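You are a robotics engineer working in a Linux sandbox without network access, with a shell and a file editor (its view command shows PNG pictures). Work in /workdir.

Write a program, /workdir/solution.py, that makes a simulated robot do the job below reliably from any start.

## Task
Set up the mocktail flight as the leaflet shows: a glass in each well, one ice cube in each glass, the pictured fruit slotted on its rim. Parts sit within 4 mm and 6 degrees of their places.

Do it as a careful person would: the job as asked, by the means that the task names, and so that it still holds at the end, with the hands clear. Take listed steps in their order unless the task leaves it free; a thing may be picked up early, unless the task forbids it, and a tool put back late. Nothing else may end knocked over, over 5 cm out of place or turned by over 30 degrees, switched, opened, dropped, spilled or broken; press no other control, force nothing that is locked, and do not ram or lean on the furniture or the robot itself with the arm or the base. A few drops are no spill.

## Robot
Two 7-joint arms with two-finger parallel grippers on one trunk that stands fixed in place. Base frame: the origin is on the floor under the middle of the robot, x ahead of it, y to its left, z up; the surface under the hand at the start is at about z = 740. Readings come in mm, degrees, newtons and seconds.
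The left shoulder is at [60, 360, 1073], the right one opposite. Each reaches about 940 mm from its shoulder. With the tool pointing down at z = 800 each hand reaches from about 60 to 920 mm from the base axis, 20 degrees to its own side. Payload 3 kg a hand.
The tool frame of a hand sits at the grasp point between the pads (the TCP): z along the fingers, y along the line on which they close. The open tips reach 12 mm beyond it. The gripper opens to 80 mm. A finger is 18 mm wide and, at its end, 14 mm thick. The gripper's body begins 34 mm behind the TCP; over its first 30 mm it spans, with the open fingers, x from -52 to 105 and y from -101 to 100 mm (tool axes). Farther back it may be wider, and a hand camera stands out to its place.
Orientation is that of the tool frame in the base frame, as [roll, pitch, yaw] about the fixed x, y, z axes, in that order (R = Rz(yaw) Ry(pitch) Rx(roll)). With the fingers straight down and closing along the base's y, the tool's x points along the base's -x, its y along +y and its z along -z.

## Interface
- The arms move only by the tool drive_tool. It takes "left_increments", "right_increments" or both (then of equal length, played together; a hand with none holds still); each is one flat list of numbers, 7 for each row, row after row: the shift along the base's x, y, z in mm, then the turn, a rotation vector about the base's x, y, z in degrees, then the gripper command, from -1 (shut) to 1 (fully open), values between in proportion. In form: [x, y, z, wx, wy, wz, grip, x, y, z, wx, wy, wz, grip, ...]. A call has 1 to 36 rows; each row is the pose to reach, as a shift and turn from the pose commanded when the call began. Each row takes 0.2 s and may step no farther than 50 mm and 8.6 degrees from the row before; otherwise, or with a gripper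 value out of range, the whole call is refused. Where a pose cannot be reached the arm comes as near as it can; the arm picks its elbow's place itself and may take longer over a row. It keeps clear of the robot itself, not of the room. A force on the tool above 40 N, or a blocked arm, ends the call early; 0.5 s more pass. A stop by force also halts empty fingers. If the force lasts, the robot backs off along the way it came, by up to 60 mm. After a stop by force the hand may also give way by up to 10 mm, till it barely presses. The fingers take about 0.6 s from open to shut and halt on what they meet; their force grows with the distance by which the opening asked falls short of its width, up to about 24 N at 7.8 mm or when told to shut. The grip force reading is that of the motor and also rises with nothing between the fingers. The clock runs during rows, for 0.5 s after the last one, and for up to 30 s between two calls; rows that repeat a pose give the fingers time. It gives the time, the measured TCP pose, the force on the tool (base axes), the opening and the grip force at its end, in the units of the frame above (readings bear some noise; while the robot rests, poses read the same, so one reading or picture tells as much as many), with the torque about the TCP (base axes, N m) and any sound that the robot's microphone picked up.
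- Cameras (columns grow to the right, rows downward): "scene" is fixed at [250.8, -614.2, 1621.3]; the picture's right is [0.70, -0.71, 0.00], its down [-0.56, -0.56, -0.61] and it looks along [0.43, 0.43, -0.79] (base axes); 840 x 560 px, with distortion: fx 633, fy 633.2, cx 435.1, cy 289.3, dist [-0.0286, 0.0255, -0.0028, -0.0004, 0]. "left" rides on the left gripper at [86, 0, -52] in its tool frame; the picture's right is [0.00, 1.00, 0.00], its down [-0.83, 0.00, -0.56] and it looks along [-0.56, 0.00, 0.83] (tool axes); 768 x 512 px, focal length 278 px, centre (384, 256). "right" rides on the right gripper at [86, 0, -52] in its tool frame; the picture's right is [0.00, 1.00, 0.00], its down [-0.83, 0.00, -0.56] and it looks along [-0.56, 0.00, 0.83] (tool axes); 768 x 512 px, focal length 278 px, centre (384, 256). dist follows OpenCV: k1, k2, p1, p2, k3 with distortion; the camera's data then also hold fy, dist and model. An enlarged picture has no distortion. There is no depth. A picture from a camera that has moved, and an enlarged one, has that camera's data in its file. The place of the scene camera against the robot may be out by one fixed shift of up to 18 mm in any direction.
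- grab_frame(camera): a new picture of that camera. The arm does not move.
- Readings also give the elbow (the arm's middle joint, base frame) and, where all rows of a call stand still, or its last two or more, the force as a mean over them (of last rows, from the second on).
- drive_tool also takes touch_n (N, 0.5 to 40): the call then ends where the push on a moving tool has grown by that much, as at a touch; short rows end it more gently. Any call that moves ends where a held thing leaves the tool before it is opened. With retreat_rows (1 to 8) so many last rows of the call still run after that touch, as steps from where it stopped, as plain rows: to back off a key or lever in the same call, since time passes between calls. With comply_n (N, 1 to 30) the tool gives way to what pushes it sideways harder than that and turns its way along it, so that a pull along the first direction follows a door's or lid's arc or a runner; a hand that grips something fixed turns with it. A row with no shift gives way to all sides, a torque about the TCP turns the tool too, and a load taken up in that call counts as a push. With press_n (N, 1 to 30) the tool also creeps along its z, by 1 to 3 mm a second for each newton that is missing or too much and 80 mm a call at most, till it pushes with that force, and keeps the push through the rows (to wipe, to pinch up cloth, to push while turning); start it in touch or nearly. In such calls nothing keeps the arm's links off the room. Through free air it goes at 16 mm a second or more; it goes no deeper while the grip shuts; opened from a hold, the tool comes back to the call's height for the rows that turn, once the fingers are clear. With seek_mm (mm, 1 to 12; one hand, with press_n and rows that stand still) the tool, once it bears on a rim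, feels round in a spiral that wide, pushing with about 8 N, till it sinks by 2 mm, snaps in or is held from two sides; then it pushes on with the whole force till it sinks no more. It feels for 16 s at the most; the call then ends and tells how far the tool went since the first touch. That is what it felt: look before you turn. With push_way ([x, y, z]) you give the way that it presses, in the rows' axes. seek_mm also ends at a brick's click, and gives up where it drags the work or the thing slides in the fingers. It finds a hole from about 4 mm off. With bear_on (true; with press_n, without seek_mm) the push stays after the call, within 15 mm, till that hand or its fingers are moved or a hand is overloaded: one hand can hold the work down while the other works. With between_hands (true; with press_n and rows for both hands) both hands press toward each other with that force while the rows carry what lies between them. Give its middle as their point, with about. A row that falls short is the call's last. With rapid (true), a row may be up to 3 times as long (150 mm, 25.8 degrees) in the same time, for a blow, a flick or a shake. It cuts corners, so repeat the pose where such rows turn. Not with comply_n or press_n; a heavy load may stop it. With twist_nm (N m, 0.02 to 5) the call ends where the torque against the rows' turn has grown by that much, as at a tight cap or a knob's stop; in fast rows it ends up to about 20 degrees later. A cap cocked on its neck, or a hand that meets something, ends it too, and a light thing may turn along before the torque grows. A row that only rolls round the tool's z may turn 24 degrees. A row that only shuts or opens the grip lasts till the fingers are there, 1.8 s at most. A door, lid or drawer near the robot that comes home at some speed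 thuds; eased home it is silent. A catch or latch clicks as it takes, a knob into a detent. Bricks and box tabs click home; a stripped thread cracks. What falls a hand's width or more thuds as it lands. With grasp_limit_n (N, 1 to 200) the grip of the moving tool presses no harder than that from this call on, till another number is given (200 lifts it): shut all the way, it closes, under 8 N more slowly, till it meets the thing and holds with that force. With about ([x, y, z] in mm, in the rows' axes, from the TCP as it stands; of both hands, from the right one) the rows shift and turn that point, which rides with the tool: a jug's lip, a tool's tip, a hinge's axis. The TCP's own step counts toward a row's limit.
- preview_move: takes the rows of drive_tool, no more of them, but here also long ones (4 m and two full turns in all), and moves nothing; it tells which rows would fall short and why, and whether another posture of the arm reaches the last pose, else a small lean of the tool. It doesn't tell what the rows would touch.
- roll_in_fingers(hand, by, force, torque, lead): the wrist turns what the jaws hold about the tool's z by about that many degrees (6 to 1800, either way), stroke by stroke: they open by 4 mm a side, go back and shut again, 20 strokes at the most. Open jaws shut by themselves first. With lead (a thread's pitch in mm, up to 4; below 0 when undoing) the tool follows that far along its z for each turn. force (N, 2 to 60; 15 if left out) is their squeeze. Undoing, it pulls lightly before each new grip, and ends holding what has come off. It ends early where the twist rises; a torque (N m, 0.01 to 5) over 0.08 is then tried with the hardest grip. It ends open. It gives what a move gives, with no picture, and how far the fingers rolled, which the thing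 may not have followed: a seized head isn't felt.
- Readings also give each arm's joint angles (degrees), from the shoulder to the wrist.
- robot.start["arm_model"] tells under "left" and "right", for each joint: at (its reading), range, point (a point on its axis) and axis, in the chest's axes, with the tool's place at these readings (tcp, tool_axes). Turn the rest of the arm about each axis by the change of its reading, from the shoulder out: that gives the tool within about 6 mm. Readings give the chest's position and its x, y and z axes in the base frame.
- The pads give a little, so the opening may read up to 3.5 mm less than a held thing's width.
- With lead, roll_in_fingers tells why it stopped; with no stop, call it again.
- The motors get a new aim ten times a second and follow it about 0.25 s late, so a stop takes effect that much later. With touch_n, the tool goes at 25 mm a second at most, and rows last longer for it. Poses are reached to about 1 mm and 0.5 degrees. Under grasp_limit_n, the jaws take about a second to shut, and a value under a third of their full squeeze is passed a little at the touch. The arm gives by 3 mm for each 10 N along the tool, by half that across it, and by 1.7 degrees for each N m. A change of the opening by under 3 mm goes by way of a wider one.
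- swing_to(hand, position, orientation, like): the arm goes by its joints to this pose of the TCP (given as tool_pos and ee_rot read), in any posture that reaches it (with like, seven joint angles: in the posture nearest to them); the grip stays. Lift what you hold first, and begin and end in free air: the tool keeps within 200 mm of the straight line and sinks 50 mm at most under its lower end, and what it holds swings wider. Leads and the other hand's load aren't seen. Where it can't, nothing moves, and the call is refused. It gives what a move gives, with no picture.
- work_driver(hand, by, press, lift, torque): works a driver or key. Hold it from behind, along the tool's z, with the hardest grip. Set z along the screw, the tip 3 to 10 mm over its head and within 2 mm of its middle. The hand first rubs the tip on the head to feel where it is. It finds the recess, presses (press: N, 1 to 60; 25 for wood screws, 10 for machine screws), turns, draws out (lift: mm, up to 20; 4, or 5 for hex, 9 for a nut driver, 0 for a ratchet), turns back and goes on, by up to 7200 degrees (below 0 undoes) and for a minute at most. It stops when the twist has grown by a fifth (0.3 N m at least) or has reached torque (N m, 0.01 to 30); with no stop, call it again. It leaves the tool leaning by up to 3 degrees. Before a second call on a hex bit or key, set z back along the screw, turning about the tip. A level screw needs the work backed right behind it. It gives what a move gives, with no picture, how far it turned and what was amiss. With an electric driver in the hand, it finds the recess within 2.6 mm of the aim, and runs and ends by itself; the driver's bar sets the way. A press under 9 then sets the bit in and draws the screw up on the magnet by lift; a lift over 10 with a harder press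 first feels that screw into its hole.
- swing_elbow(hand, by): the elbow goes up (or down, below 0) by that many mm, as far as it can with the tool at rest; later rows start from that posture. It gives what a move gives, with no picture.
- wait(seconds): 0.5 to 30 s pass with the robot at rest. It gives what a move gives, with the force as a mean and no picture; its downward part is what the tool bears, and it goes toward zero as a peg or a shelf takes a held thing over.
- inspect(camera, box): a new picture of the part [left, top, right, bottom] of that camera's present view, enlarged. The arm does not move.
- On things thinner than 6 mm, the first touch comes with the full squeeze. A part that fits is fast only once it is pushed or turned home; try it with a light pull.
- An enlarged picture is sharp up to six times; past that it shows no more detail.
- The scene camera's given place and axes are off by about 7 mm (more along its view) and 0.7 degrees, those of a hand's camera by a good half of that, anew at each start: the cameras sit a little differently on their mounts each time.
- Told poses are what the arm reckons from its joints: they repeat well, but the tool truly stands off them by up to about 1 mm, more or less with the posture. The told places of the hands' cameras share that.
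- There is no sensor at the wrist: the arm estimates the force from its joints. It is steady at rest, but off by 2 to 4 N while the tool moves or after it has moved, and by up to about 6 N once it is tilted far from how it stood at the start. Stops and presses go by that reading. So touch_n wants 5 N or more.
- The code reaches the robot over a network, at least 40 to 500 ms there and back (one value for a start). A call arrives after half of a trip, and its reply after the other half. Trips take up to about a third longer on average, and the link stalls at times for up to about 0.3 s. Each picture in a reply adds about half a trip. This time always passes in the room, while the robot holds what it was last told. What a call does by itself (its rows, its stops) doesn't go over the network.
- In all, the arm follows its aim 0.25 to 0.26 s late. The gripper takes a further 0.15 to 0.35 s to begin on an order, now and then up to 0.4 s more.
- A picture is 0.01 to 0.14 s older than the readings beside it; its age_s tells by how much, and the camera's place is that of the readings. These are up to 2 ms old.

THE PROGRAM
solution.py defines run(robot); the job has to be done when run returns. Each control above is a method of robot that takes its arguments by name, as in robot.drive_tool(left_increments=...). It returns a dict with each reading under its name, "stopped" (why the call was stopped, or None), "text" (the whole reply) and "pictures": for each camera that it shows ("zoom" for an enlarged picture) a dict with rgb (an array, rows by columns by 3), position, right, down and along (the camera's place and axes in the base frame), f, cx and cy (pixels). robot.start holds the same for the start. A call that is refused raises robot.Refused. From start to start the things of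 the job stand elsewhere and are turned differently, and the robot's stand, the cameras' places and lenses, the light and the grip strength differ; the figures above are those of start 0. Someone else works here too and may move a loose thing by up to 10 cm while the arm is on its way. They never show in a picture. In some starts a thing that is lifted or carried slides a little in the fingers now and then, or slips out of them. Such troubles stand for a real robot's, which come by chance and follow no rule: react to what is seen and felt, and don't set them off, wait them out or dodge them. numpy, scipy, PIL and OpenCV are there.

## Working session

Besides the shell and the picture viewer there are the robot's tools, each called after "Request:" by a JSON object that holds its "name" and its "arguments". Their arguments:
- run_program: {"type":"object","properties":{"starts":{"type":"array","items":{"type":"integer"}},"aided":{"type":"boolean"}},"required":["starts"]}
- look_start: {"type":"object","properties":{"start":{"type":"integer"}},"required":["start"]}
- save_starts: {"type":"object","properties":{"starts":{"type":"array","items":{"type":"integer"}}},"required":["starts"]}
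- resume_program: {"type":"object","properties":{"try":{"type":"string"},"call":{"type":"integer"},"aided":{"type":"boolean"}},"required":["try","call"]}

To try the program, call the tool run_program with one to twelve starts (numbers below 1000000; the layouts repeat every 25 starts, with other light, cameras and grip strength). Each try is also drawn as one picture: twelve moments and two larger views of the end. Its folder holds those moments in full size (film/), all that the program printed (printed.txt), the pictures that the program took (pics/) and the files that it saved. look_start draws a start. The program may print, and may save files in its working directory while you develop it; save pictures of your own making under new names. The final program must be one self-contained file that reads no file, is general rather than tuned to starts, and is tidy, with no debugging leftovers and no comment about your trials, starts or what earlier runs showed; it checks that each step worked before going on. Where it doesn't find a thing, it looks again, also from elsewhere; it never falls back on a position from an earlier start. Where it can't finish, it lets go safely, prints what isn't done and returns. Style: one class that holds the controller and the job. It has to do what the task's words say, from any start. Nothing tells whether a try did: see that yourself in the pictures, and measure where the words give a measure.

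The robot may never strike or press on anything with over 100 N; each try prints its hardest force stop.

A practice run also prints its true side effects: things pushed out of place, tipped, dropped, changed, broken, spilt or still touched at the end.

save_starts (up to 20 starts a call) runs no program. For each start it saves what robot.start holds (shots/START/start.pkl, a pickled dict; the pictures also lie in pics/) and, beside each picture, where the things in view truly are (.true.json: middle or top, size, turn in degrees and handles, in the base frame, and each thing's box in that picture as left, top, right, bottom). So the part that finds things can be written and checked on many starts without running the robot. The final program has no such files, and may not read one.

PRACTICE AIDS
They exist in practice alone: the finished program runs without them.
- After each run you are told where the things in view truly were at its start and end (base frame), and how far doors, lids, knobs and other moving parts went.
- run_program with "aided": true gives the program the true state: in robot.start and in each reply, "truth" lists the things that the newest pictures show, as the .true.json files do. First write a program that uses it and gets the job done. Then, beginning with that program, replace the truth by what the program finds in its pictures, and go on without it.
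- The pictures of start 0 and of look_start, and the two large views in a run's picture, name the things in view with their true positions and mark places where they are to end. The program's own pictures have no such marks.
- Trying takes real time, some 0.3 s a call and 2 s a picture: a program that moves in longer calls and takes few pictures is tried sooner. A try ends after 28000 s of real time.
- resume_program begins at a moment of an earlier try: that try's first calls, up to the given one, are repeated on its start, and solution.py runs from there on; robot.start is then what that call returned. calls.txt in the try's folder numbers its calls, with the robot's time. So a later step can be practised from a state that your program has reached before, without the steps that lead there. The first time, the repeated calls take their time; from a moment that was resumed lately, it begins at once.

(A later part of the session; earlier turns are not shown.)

```bash
cd /workdir && cat dev/p2_see.py
```

```text
    # ---------------------------------------------------------------- pictures

    def make_view(self, hand, picture, width):
        """A picture with its corrected camera and a mask of what the own hand leaves free."""
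        told = np.array([picture["right"], picture["down"], picture["along"]], float)
        view = Record(rgb=np.asarray(picture["rgb"], np.float32), eye=np.array(picture["position"], float),
                      axes=told, f=picture["f"], centre=np.array([picture["cx"], picture["cy"]]) - 0.5)
        mount = self.mount[hand]
        rot = turn(turn_vector(told.T @ mount.rot.T))
        view.hand, view.width, view.tool = hand, width, Record(pos=view.eye - rot @ mount.pos, rot=rot)
        view.picture = picture
        view = self.corrected(view, self.camera_fix[hand])
        view.free = np.pad(np.ones(np.subtract(view.rgb.shape[:2], 8), np.uint8), 4)
        palm_row = self.project(view, to_world(view.tool, [[20, 0, -34], [24, 0, -60]]))[:, 1].min()
        view.free[max(0, int(palm_row) - 4):] = 0
        for block in self.finger_blocks(width):
            view = self.without(view, to_world(view.tool, block))
        return view

    @staticmethod
    def corrected(view, fix):
        return Record(**{**vars(view), "eye": view.eye + fix[:3] @ view.axes, "axes": turn(fix[3:]) @ view.axes})

    @staticmethod
    def unmasked(view):
        return Record(**{**vars(view), "free": np.ones_like(view.free)})

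    def without(self, view, corners):
        """The view with the hull of these corners masked out."""
        hull = cv2.convexHull(np.round(self.project(view, corners)).astype(np.int32))
        free = cv2.polylines(cv2.fillConvexPoly(view.free.copy(), hull, 0), [hull], True, 0, 7)
        return Record(**{**vars(view), "free": free})

    def look(self, hand, at=None, zoom=2.0):
        """A new view from the hand's camera, enlarged round a point if one is given."""
        width = self.state[hand + "_grip_width"]
        if at is None:
            return self.make_view(hand, self.robot.grab_frame(camera=hand)["pictures"][hand], width)
        mount = self.mount[hand]
        ray = to_local(mount, to_local(self.tool(hand), at))
        half = mount.size / 2 / zoom
        middle = np.clip(mount.size / 2 + mount.f * ray[:2] / ray[2], half, mount.size - half)
        box = [int(v) for v in (*(middle - half), *(middle + half))]
        return self.make_view(hand, self.robot.inspect(camera=hand, box=box)["pictures"]["zoom"], width)

    @staticmethod
    def project(view, points):
        rays = (points - view.eye) @ view.axes.T
        return view.centre + view.f * rays[..., :2] / np.maximum(rays[..., 2:], 1.0)

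    def shown(self, view, points):
        return sample(view.free, self.project(view, points)[None])[0] > 0

    def colour_at(self, view, points):
        return np.median(sample(view.rgb, self.project(view, points)[None])[0], axis=0)

    @staticmethod
    def plane(xs, ys, z, cell):
        x, y = np.meshgrid(np.arange(*xs, cell), np.arange(*ys, cell), indexing="ij")
        return np.stack([x, y, np.full(x.shape, z)], -1)

    def mosaic(self, views, z):
        """The level plane z in colour, each cell from the view most nearly above it."""
        cells = self.plane(MAP_X, MAP_Y, z, MAP_CELL)
        image, nearest = np.zeros(cells.shape, np.float32), np.full(cells.shape[:2], np.inf)
        for view in views:
            pixels = self.project(view, cells)
            distance = np.linalg.norm((cells - view.eye)[..., :2], axis=-1)
            better = (sample(view.free, pixels) > 0) & (distance < nearest)
            image[better] = sample(cv2.GaussianBlur(view.rgb, (0, 0), 1.0), pixels)[better]
            nearest[better] = distance[better]
        return cells, image

    @staticmethod
    def warmth(rgb):
        return np.log((rgb[..., 0] + 5) / (rgb[..., 2] + 5))

    # ---------------------------------------------------------------- shapes

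    @staticmethod
    def finger_blocks(width):
        blocks = []
        for side in (-1, 1):
            pad = lattice((-9, 9), (-0.5, 15), (-6, 12))
            shank = np.vstack([lattice((-10, 10), (7, 16), (-6,)), lattice((-11, 11), (14, 28), (-28, -36))])
            blocks += [(block + [0, width / 2, 0]) * [1, side, 1] for block in (pad, shank)]
        return blocks

    @staticmethod
    def fruit_profile(kind):
        """The convex outline of a fruit in its middle plane."""
        fruit = FRUITS[kind]
        if fruit.wedge:
            across = np.linspace(-fruit.radius, fruit.radius, 11)
            top = [(0, y, 18 - 6 * (y / fruit.radius) ** 2) for y in across]
            return np.array([(0, -8.5, -30), *top, (0, 8.5, -30)])
        angles = np.radians(np.linspace(-168, 168, 29))
        return np.stack([0 * angles, fruit.radius * np.sin(angles), fruit.radius * np.cos(angles) - 3], 1)

    def corners(self, kind):
        """Points whose hull is the part."""
        if kind == "glass":
            return np.vstack([circle([0, 0, 0], GLASS_RADIUS + 0.5), circle([0, 0, -GLASS_HEIGHT], 24)])
        if kind == "cube":
            corner = CUBE_HALF + CUBE_ROUNDING * (unit(lattice((0, 1), (0, 1), (0, 1))[1:]) - 1)
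            return np.vstack([corner * signs for signs in lattice((-1, 1), (-1, 1), (-1, 1))])
        return np.vstack([self.fruit_profile(kind) + [side * FRUIT_HALF_THICKNESS, 0, 0] for side in (-1, 1)])

    @staticmethod
    def silhouette(corners, eye):
        along = unit(corners.mean(0) - eye)
        right = unit(np.cross(along, [0.31, 0.83, 0.17]))
        rays = (corners - eye) @ np.array([right, np.cross(along, right), along]).T
        flat = (1000 * rays[:, :2] / rays[:, 2:]).astype(np.float32)
        return corners[cv2.convexHull(flat, clockwise=True, returnPoints=False)[:, 0]]

    @staticmethod
    def averted(rows, eye):
        """Those points of a top edge whose wall is turned away from the eye, so that the edge is sharp."""
        outward = np.cross(rows[:, 3:6], UP)
        return rows[((rows[:, :3] - eye) * outward).sum(1) > -5]

    def edges_of(self, kind, eye):
        """The edges that a thing shows to an eye, both in the thing's frame."""
        if kind == "glass":
            inner, outer = (circle([0, 0, 0], radius, 40) for radius in RIM_RADII)
            return np.vstack([curve(inner, LIGHTER, 4), curve(outer, DARKER, 4)])
        if kind == "cube":
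            return curve(self.silhouette(self.corners(kind), eye), LIGHTER, 1.5)
        if kind == "board":
            x, y = BOARD_HALF
            rows = [self.averted(curve([(-x, -y, 0), (x, -y, 0), (x, y, 0), (-x, y, 0)], WARMER, 9), eye)]
            for well in range(6):
                hole = circle([WELL_PITCH * (well - 2.5), WELL_Y, 0], WELL_RADIUS, 24)
                rows.append(self.averted(curve(hole[::-1], (0.8, 0.5, 0.2), 6), eye))
            round_pictures = ((0, 14.4, (0, 0.8, 0.6)), (2, 14.9, (0, 1, 0)),
                              (3, 14.5, (-0.6, 0.8, 0)), (4, 14.6, (0, 0.7, 0.7)))
            for well, radius, tint in round_pictures:
                rows.append(curve(circle([WELL_PITCH * (well - 2.5), PICTURE_Y, 0.7], radius, 24), tint, 6))
            return np.vstack(rows)
        if kind == "rack":
            x, y = RACK_HALF
            top = FIN_TOP - RACK_TOP
            rows = [self.averted(curve([(-x, -y, 0), (x, -y, 0), (x, y, 0), (-x, y, 0)], (0.9, 0.3, -0.2), 4), eye)]
            for fin, side in product(FIN_YS, (-1.5, 1.5)):
                ends = [(-FIN_HALF, fin + side, top), (FIN_HALF, fin + side, top)]
                rows.append(self.averted(curve(ends if side < 0 else ends[::-1], ANY, 6, closed=False), eye))
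            return np.vstack(rows)
        outline = curve(self.silhouette(self.corners(kind), eye), ANY, 2)
        rows = [outline[(abs(outline[:, 1]) > 5) | (outline[:, 2] > 0)]]
        if abs(eye[0]) > 0.2 * np.linalg.norm(eye):
            face = [np.sign(eye[0]) * FRUIT_HALF_THICKNESS, 0, 0]
            mouth = self.fruit_profile(kind)[0, 2]
            slot = [(0, -4.6, mouth), (0, -2.1, mouth + 6), (0, -2.1, 0),
                    (0, 2.1, 0), (0, 2.1, mouth + 6), (0, 4.6, mouth)]
            rows.append(curve(np.add(slot, face), ANY, 2, closed=False))
        return np.vstack(rows)

    @staticmethod
    def pad_edges():
        """The edges of the black pads of the fully open fingers, in the tool frame."""
        lines = (((8.8, 49.3, 7), (8.8, 49.3, -5)), ((7, 47.75, -6), (-7, 47.75, -6)),
                 ((-8.8, 47.5, -5.4), (-8.8, 42.5, -5.4)), ((6.5, 42.5, 11.5), (6.5, 48.5, 11.5)))
        return np.vstack([curve(np.multiply(ends, [1, side, 1])[::-side], DARKER, 1.2, closed=False)
                          for ends in lines for side in (-1, 1)])

    # ---------------------------------------------------------------- fitting shapes to pictures

    def trace(self, view, frame, rows):
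        """Where edge rows fall in the picture, and the direction there toward their outside."""
        pixels = self.project(view, to_world(frame, rows[:, :3]))
        along = unit(self.project(view, to_world(frame, rows[:, :3] + 0.3 * rows[:, 3:6])) - pixels)
        return pixels, np.stack([-along[:, 1], along[:, 0]], 1)

    @staticmethod
    def contrast(change, tints):
        return np.where(tints.any(-1), (change * tints).sum(-1), np.linalg.norm(change, axis=-1))

    def find_edges(self, view, frame, rows, reach):
        """For each edge row, the best edge in the picture within reach (mm) across it."""
        pixels, outward = self.trace(view, frame, rows)
        scale = view.f / np.median((to_world(frame, rows[:, :3]) - view.eye) @ view.axes[2])
        span = max(1.5, reach * scale)
        steps = np.arange(-np.ceil(span) - 2, np.ceil(span) + 2.1, 0.5)
        lines = pixels[:, None] + outward[:, None] * steps[:, None]
        along = outward[:, None, ::-1] * [1, -1]
        profiles = sum(sample(view.rgb, lines + k * along) for k in (-1.5, 0, 1.5)) / 3
        change = -10 * gaussian_filter1d(profiles, 2, axis=1, order=1)
        strength = self.contrast(change, rows[:, None, 6:])
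        peaks = (strength >= np.roll(strength, 1, 1)) & (strength >= np.roll(strength, -1, 1))
        merit = np.where(peaks & (abs(steps) <= span), strength * np.exp(-0.7 * (steps / span) ** 2), 0)
        best = np.clip(merit.argmax(1), 1, len(steps) - 2)
        before, top, after = (strength[np.arange(len(best)), best + k] for k in (-1, 0, 1))
        offset = steps[best] + 0.25 * np.clip((before - after) / (before - 2 * top + after - 1e-6), -1, 1)
        seen = sample(view.free, pixels[None])[0] > 0
        sharp = seen & (merit.max(1) > 0) & (top > 7)
        return Record(pixels=pixels + outward * offset[:, None], outward=outward, span=span, scale=scale, seen=seen, sharp=sharp,
                      close=sharp & (abs(offset) < max(1.1, 0.7 * scale)))

    def align(self, scene, start, spread, reach):
        """Parameters for which scene(parameters), a list of view, frame and edge rows, meets the pictures' edges."""
        found = [self.find_edges(*sight, reach) for sight in scene(start)]

        def gaps(parameters):
            return np.concatenate([
                ((self.project(view, to_world(frame, rows[:, :3])) - edges.pixels) * edges.outward).sum(1)[edges.sharp]
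                for (view, frame, rows), edges in zip(scene(parameters), found)])

        gap = gaps(start)
        slopes = np.stack([(gaps(start + 0.01 * way) - gap) / 0.01 for way in np.eye(len(start))], 1)
        tolerance = np.concatenate([np.full(edges.sharp.sum(), edges.span / 4) for edges in found])
        trust = np.concatenate([np.full(edges.sharp.sum(), 12 / len(edges.sharp) / max(0.3, 0.15 * edges.scale) ** 2)
                                for edges in found])
        step = np.zeros(len(start))
        for slack in (4, 2, 1, 1, 1):
            weighted = slopes.T * trust / (1 + ((gap + slopes @ step) / (slack * tolerance)) ** 2)
            step = -np.linalg.solve(weighted @ slopes + np.diag(spread ** -2), weighted @ gap + start * spread ** -2)
        return start + step

    def search(self, view, frame, rows, shifts, blur):
        """Edge contrast of a shape for each of many shifts; blur is the edges' tolerated error in pixels."""
        outward = self.trace(view, frame, rows)[1] * 1.2 * blur
        pixels = self.project(view, to_world(frame, rows[:, :3]) + shifts[:, None])
        image = cv2.GaussianBlur(view.rgb, (0, 0), 0.6 * blur)
        merit = np.tanh(self.contrast(sample(image, pixels - outward) - sample(image, pixels + outward), rows[:, 6:]) / 45)
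        seen = sample(view.free, pixels) > 0
        return (merit * seen).sum(1) / np.maximum(seen.sum(1), len(rows) / 3)

    def fit(self, view, thing, within=0.0, yaws=(0,), spread=(20, 20, 0.01, 0.01, 0.01, 20), squash=1.0):
        """The thing where the view shows it, with the share of its edges that were found as its quality.

        It is sought so far round and at these turns; spread tells how freely it may shift and turn from there.
        """
        def edges_shown(pose):
            return self.edges_of(thing.kind, to_local(pose, view.eye)) * [1, squash, 1, 1, squash, 1, 1, 1, 1]

        if within:
            step = max(1.0, within / 14)
            shifts = lattice(*[np.arange(-within, within + 0.1, step)] * 2, (0,))
            blur = max(1.2, 0.7 * step * view.f / np.linalg.norm(thing.pos - view.eye))
            trials = []
            for yaw in yaws:
                trial = Record(kind=thing.kind, pos=thing.pos, rot=yawed(yaw) @ thing.rot)
                merit = self.search(view, trial, edges_shown(trial), shifts, blur)
                trial.pos, trial.merit = thing.pos + shifts[merit.argmax()], merit.max()
                trials.append(trial)
            thing = max(trials, key=lambda trial: trial.merit)

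        def posed(change):
            return Record(kind=thing.kind, pos=thing.pos + change[:3], rot=turn(change[3:]) @ thing.rot, well=None)

        change = np.zeros(6)
        for reach in (2.2, 1.4, 0.8):
            rows = edges_shown(posed(change))
            change = self.align(lambda c: [(view, posed(c), rows)], change, np.array(spread, float), reach)
        result = posed(change)
        edges = self.find_edges(view, result, rows, 1.1)
        result.seen = edges.seen.mean()
        result.quality = edges.close.sum() / max(edges.seen.sum(), 20)
        return result

    # ---------------------------------------------------------------- finding things

    def find_rectangle(self, cells, likeness, half, kind):
        """The rectangle of this size that is most like on the inside and least on the outside of each side."""
        size = int(np.hypot(*likeness.shape))
        a, b = (int(round(h / MAP_CELL)) for h in half)
        best = None
        for yaw in np.arange(0, 180, 1.5):
            warp = cv2.getRotationMatrix2D((likeness.shape[1] / 2, likeness.shape[0] / 2), -yaw, 1)
            warp[:, 2] += (size - np.array(likeness.shape[::-1])) / 2
            turned = cv2.warpAffine(likeness.astype(np.float32), warp, (size, size))
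            sides = []
            for axis, reach, band in ((0, a, cv2.blur(turned, (2 * b - 9, 3))), (1, b, cv2.blur(turned, (3, 2 * a - 9)))):
                step = np.roll(band, 2, axis) - np.roll(band, -2, axis)
                sides += [np.roll(step, -reach, axis), -np.roll(step, reach, axis)]
            merit = (sum(sides) + np.minimum(sides[0], sides[1]) + np.minimum(sides[2], sides[3])) / 6
            _, top, _, spot = cv2.minMaxLoc(merit)
            if best is None or top > best.quality:
                column, row = cv2.invertAffineTransform(warp) @ [*spot, 1]
                best = thing_at(kind, cells[0, 0] + MAP_CELL * np.array([row, column, 0]), wrap(yaw, 180))
                best.quality = top
        return best

    def calibrate_on_pads(self, view):
        """A first correction of a hand's camera, from where it sees its own finger pads."""
        shifts = lattice(np.arange(-13, 13.1), np.arange(-13, 13.1), np.arange(-21, 21.1, 1.5))
        merit = self.search(self.unmasked(view), view.tool, self.pad_edges(), -shifts @ view.axes, 3.0)
        self.camera_fix[view.hand] = self.camera_fix[view.hand] + [*shifts[merit.argmax()], 0, 0, 0]

    def calibrate_on_board(self, views, pad_views):
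        """Corrects both cameras and the board's pose together, from the pads and the board's edges."""
        first = {hand: 3 + 6 * k for k, hand in enumerate(SIDE)}
        sights = [(view, self.edges_of("board", to_local(self.board, view.eye))) for view in views]
        pads, pad_views = self.pad_edges(), [self.unmasked(view) for view in pad_views]

        def board(p):
            return thing_at("board", self.board.pos + [p[0], p[1], 0], yaw_of(self.board.rot) + p[2])

        def scene(p):
            def fixed(view):
                return self.corrected(view, p[first[view.hand]:][:6])
            return ([(fixed(view), board(p), rows) for view, rows in sights]
                    + [(fixed(view), view.tool, pads) for view in pad_views])

        p = np.zeros(15)
        for reach in (5, 3, 2, 1, 0.7):
            p = self.align(scene, p, np.array([20, 20, 5] + [5, 5, 5, 0.5, 0.5, 0.5] * 2), reach)
        self.board = board(p)
        for hand in SIDE:
            self.camera_fix[hand] = self.camera_fix[hand] + p[first[hand]:][:6]

    def best_fit(self, views, thing, **options):
        """The fit in the better of the two views that show the thing most fully and squarely."""
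        def merit(view):
            rows = self.edges_of(thing.kind, to_local(thing, view.eye))
            return self.shown(view, to_world(thing, rows[:, :3])).mean() - apart(view.eye, thing.pos) / 1500
        fits = [self.fit(view, thing, **options) for view in sorted(views, key=merit)[-2:]]
        return max(fits, key=lambda fit: fit.quality + 0.3 * fit.seen)

    def find_board(self, views):
        cells, image = self.mosaic(views, BOARD_TOP)
        rough = self.find_rectangle(cells, np.clip((self.warmth(image) - 0.2) / 0.3, 0, 1), BOARD_HALF, "board")
        ways = [thing_at("board", rough.pos, yaw_of(rough.rot) + half_turn) for half_turn in (0, 180)]
        board = max((self.best_fit(views, way, within=6, yaws=(-1, 0, 1)) for way in ways), key=lambda b: b.quality)
        return board if rough.quality > 0.25 and board.quality > 0.35 else None

    def find_furnishings(self, views):
        """Notes the table's outline, the rack, the tray and the leaflet."""
        cells, image = self.mosaic(views, RACK_TOP)
        warmth, light = self.warmth(image), image.mean(-1)
        inner = (abs(cells[..., 0] - 780) < 200) & (abs(cells[..., 1]) < 450) & (light > 0)
        cloth = np.percentile(warmth[inner], 30)
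        blue = cv2.morphologyEx(np.uint8((warmth < cloth + 0.14) & (light > 0)), cv2.MORPH_OPEN, np.ones((7, 7)))
        outline = max(cv2.findContours(blue, cv2.RETR_EXTERNAL, cv2.CHAIN_APPROX_SIMPLE)[0], key=cv2.contourArea)
        outline = cv2.convexHull(outline)
        self.table = cells[outline[:, 0, 1], outline[:, 0, 0], :2].astype(np.float32)
        on_table = cv2.erode(cv2.fillConvexPoly(np.zeros_like(blue), outline, 1), np.ones((7, 7))) > 0
        beside_board = (abs(to_local(self.board, cells)[..., :2]) > np.add(BOARD_HALF, 6)).any(-1)
        bare = np.clip((warmth - cloth - 0.08) / 0.2, 0, 1) * on_table * beside_board
        shade = np.log((image[..., 0] + 5) / np.median(image[..., 0][blue > 0]))

        rough = self.find_rectangle(cells, bare * np.clip(shade / 0.3 + 0.3, 0, 1), RACK_HALF, "rack")
        self.rack = self.best_fit(views, rough, within=6, yaws=(-2, -1, 0, 1, 2)) if rough.quality > 0.25 else None

        behind = cells[..., 0] > self.board.pos[0] + 40
        paper = cv2.morphologyEx(((bare > 0.6) & (shade > 0.35) & behind).astype(np.uint8), cv2.MORPH_OPEN, np.ones((5, 5)))
        count, labels, stats, _ = cv2.connectedComponentsWithStats(cv2.dilate(paper, np.ones((3, 3))))
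        self.leaflet = None
        if count > 1 and stats[1:, cv2.CC_STAT_WIDTH].max() > 60:
            sheet = labels == 1 + stats[1:, cv2.CC_STAT_AREA].argmax()
            columns = np.flatnonzero(sheet.any(0))
            front = cells[sheet[:, columns].argmax(0), columns]
            middle = front[len(front) // 4:-(len(front) // 4)]
            line = np.polyfit(middle[:, 1], middle[:, 0], 1)
            foot = front[abs(np.polyval(line, front[:, 1]) - front[:, 0]) < 12]
            if len(foot) > 40:
                self.leaflet = thing_at("leaflet", foot.mean(0), -np.degrees(np.arctan(line[0])))
                self.leaflet.half_width = apart(foot[0], foot[-1]) / 2 + 4

        metal = np.clip((warmth - cloth - 0.08) / 0.1, 0, 1) * on_table * beside_board
        if self.rack:
            metal *= (abs(to_local(self.rack, cells)[..., :2]) > np.add(RACK_HALF, 6)).any(-1)
        if self.leaflet:
            metal *= to_local(self.leaflet, cells)[..., 0] < -10
        tray = self.find_rectangle(cells, metal, TRAY_HALF, "tray")
        self.tray = tray if tray.quality > 0.2 else None

    def spots(self, view, z, channel, radii, merit_of, least):
        """Places on the plane z where the picture, read at these radii all round, has the sought look."""
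        reach = 1.2 * (view.eye[2] - z)
        cells = self.plane(view.eye[0] + np.array([-0.7, 0.8]) * reach, view.eye[1] + np.array([-1, 1]) * reach, z, 1.0)
        pixels = self.project(view, cells)
        image = np.log(sample(cv2.GaussianBlur(channel, (0, 0), 0.6), pixels) + 12)
        image[sample(view.free, pixels) == 0] = np.nan
        merit = np.zeros(image.shape)
        for direction in circle([0, 0, 0], 1, 24)[:, :2]:
            rings = [np.roll(image, tuple(-np.round(direction * radius).astype(int)), (0, 1)) for radius in radii]
            merit += np.nan_to_num(np.clip(merit_of(*rings), -0.3, 1)) / 24
        return cells[(merit > least) & (merit == maximum_filter(merit, 21))]

    @staticmethod
    def distinct(things, gap):
        kept = []
        for thing in sorted(things, key=lambda t: -t.quality):
            if all(apart(thing.pos, other.pos) > gap for other in kept):
                kept.append(thing)
        return kept

    def on_table(self, point, margin):
        return cv2.pointPolygonTest(self.table, (float(point[0]), float(point[1])), True) > margin

    def ground(self, point):
        """Height of the surface on which a thing at this place lies."""
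        for base, half, z in ((self.board, BOARD_HALF, BOARD_TOP), (self.rack, RACK_HALF, RACK_TOP),
                              (self.tray, TRAY_HALF, TRAY_FLOOR)):
            if base and (abs(to_local(base, point)[:2]) < half).all():
                return z
        return TABLE

    def find_glasses(self, views):
        """The glasses that stand beside the board, by their dark rims."""
        rough = [thing_at("glass", spot) for view in views
                 for spot in self.spots(view, TABLE + GLASS_HEIGHT, view.rgb.mean(-1), (20.5, 24, 27.5),
                                        lambda inside, rim, outside: (np.minimum(inside, outside) - rim) / 0.2, 0.4)]
        fits = [self.best_fit(views, glass, within=4) for glass in self.distinct(rough, 5)
                if self.on_table(glass.pos, 0) and self.ground(glass.pos) != BOARD_TOP]
        return self.distinct([glass for glass in fits if glass.quality > 0.6], 45)

    def is_icy(self, view, cube):
        colour = self.colour_at(view, to_world(cube, lattice((-6, 0, 6), (-6, 0, 6), (8,))))
        return colour.min() > 0.68 * colour.max() and colour.min() > 60

    def find_cubes(self, views):
        """The cubes that lie in the open, as small white patches."""
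        rough = [thing_at("cube", at_height(spot, self.ground(spot) + CUBE_HALF[2])) for view in views
                 for spot in self.spots(view, TABLE + 13, cv2.GaussianBlur(view.rgb.min(-1), (0, 0), 1.5), (0, 7, 21),
                                        lambda middle, inside, outside: (np.minimum(middle, inside) - outside) / 0.7, 0.33)
                 if self.on_table(spot, -10) and self.is_icy(view, thing_at("cube", spot - 3 * UP))]
        fits = [self.best_fit(views, cube, within=7, yaws=range(-45, 45, 10)) for cube in self.distinct(rough, 7)]
        return self.distinct([cube for cube in fits if cube.quality > 0.87], 20)

    def fruit_likeness(self, view, fruit, shifts):
        """How well the colours of peel and flesh suit this fruit, for each shift of it; not a number where hidden."""
        profile = self.fruit_profile(fruit.kind)
        top = profile[(abs(profile[:, 1]) < 17) & (profile[:, 2] > 0)]
        eye = unit(to_local(fruit, view.eye))
        face = [np.sign(eye[0]) * FRUIT_HALF_THICKNESS, 0, 0]
        patches = ((np.vstack([top + [x, 0, 0] for x in (-2, 2)]), FRUITS[fruit.kind].peel, eye[2] > 0.5),
                   (np.vstack([top * share + face for share in (0.3, 0.55)]), FRUITS[fruit.kind].flesh, abs(eye[0]) > 0.4))
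        likeness = []
        for points, colour, faces_eye in patches:
            pixels = self.project(view, to_world(fruit, points) + shifts[:, None])
            match = self.colour_match(sample(view.rgb, pixels), colour).mean(1)
            likeness.append(np.where(faces_eye & (sample(view.free, pixels) > 0).all(1), match, np.nan))
        return likeness

    @staticmethod
    def colour_match(rgb, colour):
        """Near one where the hue is that of the colour, with leeway in brightness and saturation."""
        off = cv2.cvtColor(np.float32(rgb) / 255, cv2.COLOR_RGB2HSV) - colour
        leeway = 25 if colour[0] > 70 else 13
        return np.exp(-(wrap(off[..., 0], 360) / leeway) ** 2 - (off[..., 1] / 0.3) ** 2 - (off[..., 2] / 0.45) ** 2)

    def find_fruits(self, views):
        """The fruit on the rack's fins, by their colours and outlines."""
        if not self.rack:
            return []
        shifts = np.outer(np.arange(-FIN_HALF, FIN_HALF + 1), self.rack.rot[:, 0])
        found = []
        for kind, y in product(FRUITS, FIN_YS):
            fruit = thing_at(kind, at_height(to_world(self.rack, [0, y, 0]), FIN_TOP), yaw_of(self.rack.rot))
            looks = np.array([self.fruit_likeness(view, fruit, shifts) for view in views if apart(view.eye, fruit.pos) < 330])
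            merit = ((np.nansum(looks, 0) + 0.1) / (np.isfinite(looks).sum(0) + 0.3)).prod(0)
            for peak in np.flatnonzero((merit > 0.1) & (merit == maximum_filter(merit, 15))):
                fit = self.best_fit(views, thing_at(kind, fruit.pos + shifts[peak], yaw_of(fruit.rot)), within=4)
                if fit.quality > 0.55:
                    found.append((merit[peak] * fit.quality ** 2, fit))
        fruits = []
        for _, fit in sorted(found, key=lambda pair: -pair[0]):
            if all(fit.kind != other.kind and apart(fit.pos, other.pos) > 14 for other in fruits):
                fruits.append(fit)
        self.dbg = found
        return fruits
```

```bash
cd /workdir && cat dev/p3_plan.py
```

```text
    # ---------------------------------------------------------------- planning

    @staticmethod
    def body_points():
        """Points on the hand behind its fingers, in the tool's frame."""
        blocks = (((-19, 19), (-102, 102), (-48, -34), 7), ((-23, 23), (-102, 102), (-100, -55), 9),
                  ((-52, -31), (-18, 18), (-82, -47), 6), ((20, 64), (-24, 24), (-95, -55), 10),
                  ((64, 110), (-24, 24), (-95, -38), 8), ((-45, 45), (-45, 45), (-207, -105), 15))
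        points = []
        for *spans, spacing in blocks:
            block = lattice(*(np.linspace(a, b, round((b - a) / spacing) + 1) for a, b in spans))
            points.append(block[((block == block.min(0)) | (block == block.max(0))).any(1)])
        return np.vstack(points)

    @staticmethod
    def finger_points(opening):
        x, out, z, side = lattice((-9, -3, 3, 9), (0, 0.33, 0.67, 1), np.arange(12, -31, -6), (-1, 1)).T
        y = opening / 2 + 15 * out + np.interp(z, (-30, -6), (13, 0))
        return np.stack([x, side * y, z], 1)

    def well(self, index, z=WELL_FLOOR, along=0.0):
        return at_height(to_world(self.board, [WELL_PITCH * (index - 2.5) + along, WELL_Y, 0]), z)

    def place_for(self, kind, index):
        """The part as the leaflet shows it at this well."""
        rim = WELL_FLOOR + GLASS_HEIGHT
        z = rim - GLASS_DEPTH + CUBE_HALF[2] if kind == "cube" else rim
        place = thing_at(kind, self.well(index, z, FRUIT_SEAT * (kind in FRUITS)), wrap(yaw_of(self.board.rot) + 90, 180))
        place.well = index
        return place

    def block_of(self, part):
        if part.kind == "glass" and lean_of(part.rot) < 15:
            return [*part.pos[:2], 0, 0, 0, GLASS_RADIUS + 0.5, part.pos[2]]
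        level = thing_at(part.kind, part.pos, yaw_of(part.rot))
        corners = to_local(level, to_world(part, self.corners(part.kind)))
        low, high = corners.min(0), corners.max(0)
        return self.block_on(level, (low + high)[:2] / 2, (high - low)[:2] / 2, part.pos[2] + high[2])

    @staticmethod
    def block_on(frame, middle, half, top):
        return [*to_world(frame, [*middle, 0])[:2], yaw_of(frame.rot), *half, 0, top]

    def board_blocks(self):
        return [self.block_on(self.board, (0, 0), BOARD_HALF, BOARD_TOP),
                self.block_on(self.board, (-BOARD_HALF[0] - HANDLE_HALF[0], 0), HANDLE_HALF, BOARD_TOP)]

    def furnishing_blocks(self):
        """Upright blocks round all but the board and the parts: x, y, yaw, two half sizes, rounding and top."""
        blocks = [[800, side * (max(side * self.table[:, 1]) + 230), 0, 600, 200, 0, 1500] for side in (-1, 1)]
        if self.rack:
            blocks.append(self.block_on(self.rack, (0, 0), RACK_HALF, RACK_TOP))
            blocks += [self.block_on(self.rack, (0, y), (FIN_HALF, 2), FIN_TOP) for y in FIN_YS]
        if self.tray:
            x, y = TRAY_HALF
            blocks.append(self.block_on(self.tray, (0, 0), TRAY_HALF, TABLE))
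            for a, b in product((-1, 1), (-1, 1)):
                rim = (((x - 3, 0), (5, y - 14)), ((0, y - 3), (x - 14, 5)), ((x - 9, y - 9), (5, 5)))
                blocks += [self.block_on(self.tray, np.multiply(middle, (a, b)), half, TRAY_TOP) for middle, half in rim]
        if self.leaflet:
            blocks += [self.block_on(self.leaflet, (back + 100, 0), (100, self.leaflet.half_width), TABLE + height)
                       for back, height in ((-4, 45), (22, 100), (54, 260))]
        return blocks

    def obstacles(self, but=None):
        parts = [part for part in self.loose if part is not but]
        parts += [self.place_for(*key) for key in self.placed if not (but and key == (but.kind, but.well))]
        return np.array(self.furnishing_blocks() + self.board_blocks() + [self.block_of(part) for part in parts])

    @staticmethod
    def room_beside(points, blocks):
        """Level distance of each point from each block, below zero over it."""
        dx, dy = (points[:, None, k] - blocks[:, k] for k in (0, 1))
        cos, sin = np.cos(np.radians(blocks[:, 2])), np.sin(np.radians(blocks[:, 2]))
        a, b = abs(cos * dx + sin * dy) - blocks[:, 3], abs(cos * dy - sin * dx) - blocks[:, 4]
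        return np.hypot(np.maximum(a, 0), np.maximum(b, 0)) + np.minimum(np.maximum(a, b), 0) - blocks[:, 5]

    def clearance(self, points, blocks):
        beside, above = self.room_beside(points, blocks), points[:, 2:] - blocks[:, 6]
        return np.hypot(np.maximum(beside, 0), np.maximum(above, 0)).min(initial=99)

    def strain(self, hand, pos, rot):
        """Zero for a pose that the arm takes with ease, rising toward its limits, and infinite beyond them."""
        arm = pos - SHOULDER * [1, SIDE[hand], 1]
        along = rot[:, 2]
        flange = arm - HAND_LENGTH * along
        wrist = flange - WRIST_OFFSET * unit(flange - flange @ along * along)
        span = np.linalg.norm(wrist)
        at_wrist = np.arccos(np.clip((FOREARM ** 2 + span ** 2 - UPPER_ARM ** 2) / (2 * FOREARM * span), -1, 1))
        bend = np.degrees(np.arccos(wrist @ along / span) - at_wrist) - FOREARM_KINK
        outward = SIDE[hand] * (self.winding(hand, rot) - np.degrees(np.arctan2(arm[1], arm[0])))
        sideways = abs(along @ unit(np.cross(UP, arm)))
        shares = np.array([(span - 685) / 27, (-19 - bend) / 10, (-12 - outward) / 10,
                           (outward - 30) / 170, (sideways - 0.3) / 0.27])
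        return np.inf if shares.max() > 1 else 2 * (np.maximum(shares, 0) ** 2).sum()

    @staticmethod
    def width_of(kind):
        return 2 * (GLASS_RADIUS if kind == "glass" else CUBE_HALF[0] if kind == "cube" else FRUITS[kind].radius)

    @staticmethod
    def fingertip_drop(rot):
        return -(lattice((-9, 9), (0,), (12,)) @ rot[2]).min()

    def ways_to_hold(self, part, picking):
        """Heading, tilt, height of the tool over the part's origin, opening and drawback of each possible grip."""
        width, yaw = self.width_of(part.kind), wrap(yaw_of(part.rot), 180)
        for tilt in TILTS:
            if part.kind == "glass":
                yield from ((heading, tilt, -4, width + 14, 0) for heading in range(-96, 97, 6))
            elif part.kind in FRUITS:
                yield yaw, tilt, 16 if FRUITS[part.kind].wedge else 4, width + 12, 0
            else:
                flush = CUBE_HALF[2] + self.fingertip_drop(tool_rot(0, tilt))
                slants, depths = ((0, -12, 12, -24, 24), (15, 7)) if picking else ((0,), (15,))
                for side, slant, depth in product(range(0, 360, 90), slants, depths):
                    drawback = abs(slant) / 8 + (depth < 10) * (2 + tilt / 10)
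                    yield yaw + side + slant, tilt, flush - depth, width + 11 + abs(slant) / 3.3, drawback

    def grips(self, part, blocks, picking):
        """For each hand and tilt that can hold the part where it is, the best grip and what it costs."""
        rim = WELL_FLOOR + GLASS_HEIGHT
        over_glass = part.well is not None and part.kind != "glass"
        blocks = blocks[(self.room_beside(part.pos[None], blocks)[0] < 200) & (blocks[:, 6] > (rim + 1) * over_glass)]
        best = {}
        for heading, tilt, rise, opening, drawback in self.ways_to_hold(part, picking):
            rot, pos = tool_rot(heading, tilt), at_height(part.pos, rim + 17 if over_glass else part.pos[2] + rise)
            strains = {hand: max(self.strain(hand, pos, rot), self.strain(hand, at_height(pos, rim + 88), rot)) for hand in SIDE}
            if min(strains.values()) == np.inf:
                continue
            room = self.clearance(np.vstack([self.body, self.finger_points(opening)]) @ rot.T + pos, blocks)
            for hand in SIDE:
                cost = drawback + strains[hand] + (max(0, 11 - room) / 4) ** 2 + abs(tilt - 30) / 30
                if room > 2.5 and cost < getattr(best.get((hand, tilt)), "cost", np.inf):
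                    best[hand, tilt] = Record(hand=hand, heading=heading, tilt=tilt, rise=rise, opening=opening, cost=cost)
        return best

    @staticmethod
    def link(picks, puts):
        """The cheapest two grips, one to pick up and one to put down, that share hand and tilt."""
        legs = [Record(pick=picks[key], put=puts[key], cost=picks[key].cost + puts[key].cost) for key in picks if key in puts]
        return min(legs, key=lambda leg: leg.cost, default=Record(cost=np.inf))

    def resting_places(self, part, blocks):
        """Free places where the part can stand for a while: on the table, or for a fruit on the rack."""
        if part.kind in FRUITS:
            places = [thing_at(part.kind, at_height(to_world(self.rack, [x, y, 0]), FIN_TOP), yaw_of(self.rack.rot))
                      for x in (-36, 0, 36) for y in FIN_YS if self.rack]
            return [place for place in places if all(apart(place.pos, other.pos) > 25 for other in self.loose)]
        spots = lattice(range(560, 821, 15), range(-330, 331, 15), (TABLE,))
        room = self.room_beside(spots, blocks).min(1) - self.width_of(part.kind) / 2
        merit = np.minimum(room, 55) - 0.25 * abs(spots[:, 1]) - 0.1 * abs(spots[:, 0] - 690)
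        chosen = []
        for k in np.argsort(-merit):
            if room[k] > 16 and self.on_table(spots[k], 50) and all(apart(spots[k], spot) > 44 for spot in chosen):
                chosen.append(spots[k])
        return [thing_at(part.kind, spot - UP * self.corners(part.kind)[:, 2].min()) for spot in chosen[:14]]

    def plan(self, parts, goal):
        """The part that is best taken to the goal, and its way there as pairs of leg and place."""
        puts = self.grips(goal, self.obstacles(), picking=False)
        picks = [self.grips(part, self.obstacles(but=part), picking=True) for part in parts]
        legs = [self.link(grips, puts) for grips in picks]
        plans = [Record(part=part, way=[(leg, goal)], cost=leg.cost) for part, leg in zip(parts, legs)]
        blocks = self.obstacles(but=parts[0] if len(parts) == 1 else None)
        for tried, rest in enumerate(self.resting_places(goal, blocks)):
            if min(plan.cost for plan in plans) < RELAY_COST + tried:
                break
            there = self.grips(rest, blocks, picking=False)
            onward = self.link(there, puts)
            for part, grips in zip(parts, picks):
                leg = self.link(grips, there)
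                plans.append(Record(part=part, way=[(leg, rest), (onward, goal)], cost=leg.cost + onward.cost + RELAY_COST))
        best = min(plans, key=lambda plan: plan.cost)
        if best.cost == np.inf:
            raise RuntimeError("no hand has room and reach for it")
        return best

    def pull_needed(self):
        """How far the board has to come toward the robot for every well to be in easy reach."""
        def cost(pull):
            places = [self.place_for(kind, index) for index, kind in enumerate(FRUITS)]
            places += [self.place_for("cube", index) for index in range(6)]
            return max(min(self.strain(hand, at_height(place.pos, TABLE + 100) - [pull, 0, 0], tool_rot(yaw_of(place.rot), 38))
                           for hand in SIDE) for place in places)
        if cost(0) < 1.6:
            return 0
        return next((pull for pull in range(15, 91, 3) if cost(pull) < (1.0 if pull < 45 else np.inf)), 45)
```

```bash
cd /workdir && cat dev/p4_job.py; cat dev/dbg.py; cat dev/mk.sh; cat dev/lg.py; cat dev/ld.py; cat dev/tp.py
```

```text
    # ---------------------------------------------------------------- taking stock

    def look_round(self):
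        """Views of the whole table from both hands, each time from somewhat other places."""
        aside = 35 * yawed(137 * self.rounds)[:, 0] * (self.rounds > 0)
        self.rounds += 1
        views = []
        for hand in SIDE:
            self.make_way_for(hand)
            self.opening[hand] = 6.0
            for station in STATIONS:
                self.travel(hand, self.station(hand, *station) + aside * [0.5, 1, 0], tool_rot(0, LOOK_TILT))
                views.append(self.look(hand))
        return views

    def get_ready(self):
        """Takes up the working posture and corrects the cameras; returns views of the table."""
        pads = []
        for hand in SIDE:
            self.swing_home(hand)
        for hand in SIDE:
            self.travel(hand, self.station(hand, *STATIONS[0]), tool_rot(0, LOOK_TILT))
            pads.append(self.look(hand, at=self.tool(hand).pos))
            self.calibrate_on_pads(pads[-1])
        views = self.look_for_board()
        self.calibrate_on_board(views, [self.make_view(view.hand, view.picture, view.width) for view in pads])
        return [self.make_view(view.hand, view.picture, view.width) for view in views]

    def look_for_board(self):
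        for _ in range(3):
            views = self.look_round()
            board = self.find_board(views)
            if board:
                self.board = board
                return views
        raise RuntimeError("the board is not to be seen")

    def survey(self, views=None):
        views = views or self.look_for_board()
        self.find_furnishings(views)
        self.loose = self.find_glasses(views) + self.find_fruits(views)
        self.loose += [cube for cube in self.find_cubes(views)
                       if all(apart(cube.pos, self.well(index)) > 30 for kind, index in self.placed if kind == "glass")]

    def check_board(self, view):
        board = self.fit(view, self.board)
        if board.quality < 0.5:
            raise RuntimeError("the board is not where it was")
        self.board = board

    # ---------------------------------------------------------------- handling parts

    def spot(self, hand, part):
        """The part as the hand sees it from just above."""
        view = self.look(hand, at=part.pos)
        found = self.fit(view, part, within=7, yaws=range(-40, 41, 10) if part.kind == "cube" else (0,))
        if found.quality < 0.6:
            raise RuntimeError(f"the {part.kind} is not where it was")
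        return found

    def pick_up(self, part, grip):
        hand = grip.hand
        self.make_way_for(hand)
        self.opening[hand] = min(grip.opening + 14, 80.0)
        rot = tool_rot(grip.heading, grip.tilt)
        self.travel(hand, at_height(part.pos, self.cruise(hand)), rot)
        found = self.spot(hand, part)
        if part.kind == "cube":
            self.move(hand, found.pos + (grip.rise + 38) * UP, step=15)
            found = self.spot(hand, found)
        heading = grip.heading + wrap(yaw_of(found.rot) - yaw_of(part.rot), 90)
        rot = tool_rot(heading, grip.tilt)
        self.opening[hand] = grip.opening
        top = self.block_of(found)[6]
        self.move(hand, at_height(found.pos, top + 20), rot, step=8)
        self.move(hand, found.pos + grip.rise * UP, rot, step=5, touch_n=9)
        width = self.set_opening(hand, 0.0, rows=6, grasp_limit_n=GRIP_FORCE.get(part.kind, FRUIT_GRIP_FORCE))
        if abs(width + 1 - self.width_of(part.kind)) > 5:
            raise RuntimeError(f"the fingers missed the {part.kind}")
        self.loose = [other for other in self.loose if other is not part]
        self.held[hand] = seen_from(self.tool(hand), thing_at(part.kind, found.pos, heading))
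        self.move(hand, self.aim[hand].pos + 36 * UP, step=8)

    def look_at_load(self, hand):
        """Notes how the part lies in the fingers now; returns the view without it."""
        view = self.look(hand, at=self.tool(hand).pos - 25 * UP, zoom=1.7)
        part = placed_in(view.tool, self.held[hand])
        found = self.fit(view, part, within=2, spread=(2, 2, 2, 2, 2, 0.01 if part.kind == "glass" else 2))
        if found.quality > 0.5:
            self.held[hand] = seen_from(view.tool, found)
        return self.without(view, to_world(found, self.corners(part.kind)))

    def tool_for(self, hand, place, grip, above=0.0):
        """The tool's position and orientation that bring the held part so far above a place."""
        held = self.held[hand]
        heading = grip.heading + (place.kind != "glass") * wrap(yaw_of(place.rot) - grip.heading, 90)
        rot = yawed(heading) @ held.rot.T
        return place.pos + above * UP - rot @ held.pos, rot

    def let_go(self, hand, slack=9):
        kind = self.held[hand].kind
        self.held[hand] = None
        self.set_opening(hand, self.width_of(kind) + slack, rows=4)
        self.move(hand, at_height(self.aim[hand].pos, max(self.cruise(hand), self.aim[hand].pos[2] + 40)), step=10)

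    def put_down(self, place, grip):
        hand, kind = grip.hand, place.kind
        over_glass = place.well is not None and kind != "glass"
        hover = 22 if kind == "glass" else 40 if kind in FRUITS else 76 if over_glass else 20
        self.travel(hand, *self.tool_for(hand, place, grip, hover))
        view = self.look_at_load(hand)
        if place.well is not None:
            self.check_board(view)
            place = self.place_for(kind, place.well)
        if over_glass:
            glass = self.place_for("glass", place.well)
            found = self.fit(view, glass, within=2)
            if found.quality > 0.5:
                place.pos += found.pos - glass.pos
        self.move(hand, *self.tool_for(hand, place, grip, hover - 5), step=4)
        if kind == "glass":
            self.try_move(hand, *self.tool_for(hand, place, grip, -2), step=4, touch_n=6)
        else:
            pos, rot = self.tool_for(hand, place, grip, 1.5)
            if over_glass:
                pos[2] = max(pos[2], WELL_FLOOR + GLASS_HEIGHT + self.fingertip_drop(rot) + 0.5)
            self.try_move(hand, pos, rot, step=4, touch_n=6)
        self.let_go(hand)
        if place.well is None:
            self.loose.append(self.spot(hand, place))
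            return self.loose[-1]
        self.placed.add((kind, place.well))
        self.inspect_place(hand, place)

    def inspect_place(self, hand, place):
        rot = self.aim[hand].rot
        self.opening[hand] = 80.0
        self.move(hand, at_height(self.well(place.well) - rot @ self.mount[hand].pos, self.cruise(hand)))
        view = self.look(hand, at=place.pos, zoom=2.5)
        return self.fit(view, place, within=6, yaws=range(-40, 41, 10) if place.kind == "cube" else (0,))

    # ---------------------------------------------------------------- the job

    def recover(self):
        for hand in SIDE:
            self.held[hand] = None
            if self.aim[hand].pos[2] < TABLE + 200:
                self.look(hand)
                self.set_opening(hand, self.state[hand + "_grip_width"] + 10)
                self.try_move(hand, at_height(self.aim[hand].pos, TABLE + 200))
        self.survey()

    def serve(self, kind, index):
        for _ in range(3):
            try:
                parts = [part for part in self.loose if part.kind == kind]
                if not parts:
                    raise RuntimeError("none is to be seen")
                plan = self.plan(parts, self.place_for(kind, index))
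                part = plan.part
                for leg, place in plan.way:
                    self.pick_up(part, leg.pick)
                    part = self.put_down(place, leg.put)
                return
            except RuntimeError as trouble:
                print(f"{kind} for well {index + 1}: {trouble}")
                self.recover()

    def pull_board(self, pull):
        """Draws the board toward the robot with a fingertip in each end well."""
        ends = dict(zip(SIDE, sorted((self.well(0, BOARD_TOP), self.well(5, BOARD_TOP)), key=lambda end: end[1])))
        rot = tool_rot(0, 24)
        for hand, end in ends.items():
            self.opening[hand] = 1.0
            self.travel(hand, end + 30 * UP, rot)
        for hand, end in ends.items():
            self.move(hand, end + 9 * UP, step=5, touch_n=7)
        for shift, step in (((-pull - 9, 0, 9), 4), ((-pull - 2, 0, 9), 4), ((-pull - 2, 0, 110), 15)):
            paths = {hand: self.line(hand, self.aim[hand], Record(pos=end + shift, rot=rot), step) for hand, end in ends.items()}
            count = max(map(len, paths.values()))
            self.drive({hand: path + path[-1:] * (count - len(path)) for hand, path in paths.items()})

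    def build(self):
        self.survey(self.get_ready())
        pull = self.pull_needed()
        if pull:
            self.pull_board(pull)
            self.survey()
        wells = sorted(range(6), key=lambda index: self.well(index)[1])
        for kind in ("glass", "cube"):
            for index in wells:
                self.serve(kind, index)
        for step in FRUIT_STEPS:
            nearness = {part.kind: part.pos[0] for part in self.loose}
            for kind in sorted(step, key=lambda kind: nearness.get(kind, 0)):
                self.serve(kind, list(FRUITS).index(kind))
        for hand in SIDE:
            self.park(hand)


def run(robot):
    FlightBuilder(robot).build()


import pickle, traceback, sys


class Spy:
    def __init__(s, robot):
        s.r, s.start, s.Refused, s.truth, s.n, s.events = robot, robot.start, robot.Refused, None, 0, []

    def __getattr__(s, name):
        def call(**kw):
            out = getattr(s.r, name)(**kw); s.n += 1
            if out.get("pictures"): s.truth = out.get("truth")
            if "time_s" in out and name in ("drive_tool", "swing_to"):
                extra = [l for l in out["text"].split("\n") if l and not l.startswith(("left", "right", "chest", "time", "stopped"))]
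                h = "left" if "left_increments" in kw or kw.get("hand") == "left" else "right"
                s.events.append((s.n, h, {k: v for k, v in kw.items() if "incre" not in k}, {k: v for k, v in out.items() if k not in ("truth", "pictures")}))
                if extra or (out["stopped"] and "as much as was asked" not in out["stopped"]):
                    s.say(f"  !{s.n} {h} {out[h + '_tool_pos']} w{out[h + '_grip_width']} {out['stopped']} {extra}")
            return out
        return call

    def say(s, text):
        open("dbg.txt", "a").write(text + "\n")


class Debug(FlightBuilder):
    def __init__(s, robot):
        s.log = []
        super().__init__(robot)

    def look(s, hand, at=None, zoom=2.0):
        v = super().look(hand, at, zoom); v.truth = s.robot.truth; v.n = s.robot.n
        p = dict(v.picture); p["rgb"] = cv2.imencode(".jpg", p["rgb"][..., ::-1], [cv2.IMWRITE_JPEG_QUALITY, 98, cv2.IMWRITE_JPEG_SAMPLING_FACTOR, cv2.IMWRITE_JPEG_SAMPLING_FACTOR_444])[1]
        state = pickle.dumps({k: x for k, x in vars(s).items() if k not in ("robot", "log", "body", "state")})
        s.log.append(dict(n=v.n, by=sys._getframe(1).f_code.co_name, hand=hand, width=v.width, picture=p, truth=v.truth, at=at, state=state))
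        return v

    def fit(s, view, thing, *a, **k):
        r = super().fit(view, thing, *a, **k); by = sys._getframe(1).f_code.co_name
        if by not in ("<listcomp>", "<genexpr>", "best_fit"):
            text = f"  {getattr(view, 'n', 0)} {by} {r.kind} q{r.quality:.2f} s{r.seen:.2f} {r.pos.round(1)} y{yaw_of(r.rot):.1f} l{lean_of(r.rot):.1f} moved{(r.pos - thing.pos).round(1)}"
            T = [t for t in getattr(view, "truth", None) or [] if r.kind in t["name"]]
            if T:
                c = to_world(r, {"glass": [0, 0, -37.5], "cube": [0, 0, 0], "board": [-37.5, 0, -10], "watermelon": [0, 0, -6], "pineapple": [0, 0, -6]}.get(r.kind, [0, 0, -3]))
                t = min(T, key=lambda t: apart(t["centre"], c))
                if apart(t["centre"], c) < 40 or r.kind not in ("glass", "cube"):
                    text += f" ERR{(c - t['centre']).round(1)} y{wrap(yaw_of(r.rot) - t['yaw'], 90) * (r.kind != 'glass'):.0f} tilt{t['tilt']}"
            s.robot.say(text)
        return r

    def pick_up(s, part, grip, *a, **k):
        s.robot.say(f"{s.robot.n} t{s.state['time_s']:.0f} PICK {part.kind} {part.pos.round()} {grip.hand} h{wrap(grip.heading,360):.0f} t{grip.tilt} rise{grip.rise:.0f} c{grip.cost:.1f}")
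        r = super().pick_up(part, grip, *a, **k)
        s.robot.say(f"  w{s.state[grip.hand + '_grip_width']} q{np.round(s.state[grip.hand + '_joint angles'])}")
        return r

    def let_go(s, hand, *a, **k):
        s.robot.say(f"  {s.robot.n} let go at {s.tool(hand).pos} F{s.state[hand + '_contact_force']} stop {bool(s.state['stopped'])} q{np.round(s.state[hand + '_joint angles'])}")
        return super().let_go(hand, *a, **k)


def run(robot):
    np.set_printoptions(suppress=True, linewidth=200)
    spy = Spy(robot); f = Debug(spy)
    import builtins
    globals()["print"] = lambda *a: (builtins.print(*a), spy.say("** " + " ".join(map(str, a))))
    try:
        f.build()
    except Exception:
        print(traceback.format_exc())
    pickle.dump((f.log, spy.events), open("log.pkl", "wb"))
#!/bin/sh
cd /workdir; cat dev/p[0-9]_*.py > solution.py
for f in "$@"; do cat dev/$f.py >> solution.py; done
python3 -m py_compile solution.py && wc -l solution.py
exec(open('dev/ld.py').read())
def looks(run,by=None):
    for d in sorted(glob.glob(f'runs/{run}')):
        if not os.path.exists(d+'/log.pkl'): continue
        L,E=pickle.load(open(d+'/log.pkl','rb'))
        for l in L:
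            if by and l['by'] not in by and l['n'] not in by: continue
            f=F.__new__(F); vars(f).update(pickle.loads(l['state'])); p=dict(l['picture']); p['rgb']=cv2.imdecode(p['rgb'],1)[...,::-1].copy()
            v=f.make_view(l['hand'],p,l['width']); v.truth=l['truth']; v.n=l['n']; v.at=l['at']; v.by=l['by']; v.run=d
            yield f,v
def events(run): return pickle.load(open(f'runs/{run}/log.pkl','rb'))[1]
def draw(f,v,things=(),text=''):
    im=v.picture['rgb'].copy()
    for t,c in zip(things,((255,0,0),(0,255,0),(255,0,255),(0,255,255))*5):
        for u in f.project(v,to_world(t,f.edges_of(t.kind,to_local(t,v.eye))[:,:3])): cv2.circle(im,tuple(np.round(u).astype(int)),1,c,-1)
    cv2.putText(im,f'{v.run[5:]} {v.n} {text}',(5,20),0,.6,(255,255,0),2); return im
def tile(ims,cols,out='tmp/a.png',s=1):
    ims=[cv2.resize(i,None,fx=s,fy=s,interpolation=cv2.INTER_AREA) for i in ims]; ims+=[ims[0]*0]*(-len(ims)%cols)
    save(np.vstack([np.hstack(ims[i:i+cols]) for i in range(0,len(ims),cols)]),out)
def err(v,r):
    T=[t for t in v.truth or [] if r.kind in t['name']]
    if not T: return np.full(4,np.nan)
    c=to_world(r,{"glass":[0,0,-38],"cube":[0,0,0],"board":[-37.5,0,-10],"watermelon":[0,0,-6],"pineapple":[0,0,-6]}.get(r.kind,[0,0,-3]))
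    t=min(T,key=lambda t:apart(t['centre'],c))
    return np.r_[c-t['centre'],t['tilt']] if apart(t['centre'],c)<30 else np.full(4,np.nan)
import sys,time; sys.path.insert(0,'dev')
from util import logs,pickle,save
import glob,os
exec(''.join(open(f).read() for f in sorted(glob.glob('dev/p[0-9]_*.py'))))
F=FlightBuilder
g,XS=pickle.load(open('tmp/ba.pkl','rb'))
np.set_printoptions(suppress=True,precision=1,linewidth=200)
def scenes(which=None,cls=F):
  for s,L,T in logs():
    if which and s not in which: continue
    f=cls.__new__(cls); f.camera_fix={'left':XS[s][3:9],'right':XS[s][9:]}; f.mount={}; f.body=f.body_points(); f.placed=set()
    for p in L:
        if p['tag']=='D':
            o,R=p['pose']; f.mount[p['hand']]=Record(pos=R.T@(p['position']-o),rot=R.T@np.array([p['right'],p['down'],p['along']]).T)
    f.board=thing_at('board',[*XS[s][:2],760],XS[s][2])
    yield s,f,[f.make_view(p['hand'],p,80) for p in L if p['tag'] in 'ABCD'],T
exec(open('dev/ld.py').read())
for s,f,V,T in scenes([int(a) for a in sys.argv[1:]]):
    t0=time.process_time()
    f.find_furnishings(V)
    fr=f.find_fruits(V); f.loose=f.find_glasses(V)+f.find_cubes(V)+fr
    print(s,'tray',f.tray and (f.tray.pos[:2],round(yaw_of(f.tray.rot)),round(f.tray.quality,2)),len(f.loose),'t%.0f'%(time.process_time()-t0))
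    print('   ',' '.join('%s%s%.2f'%(x.kind[:3],'=' if any(x is y for y in fr) and apart(to_local(f.rack,x.pos),dict(zip(FRUITS,((36,85),(-36,85),(36,-85),(-36,0),(-36,-85),(36,0))))[x.kind])<6 else '?',m) for m,x in sorted(f.dbg,key=lambda p:-p[0])))
    pickle.dump({k:v for k,v in vars(f).items()},open(f'tmp/scene{s}.pkl','wb'))
```

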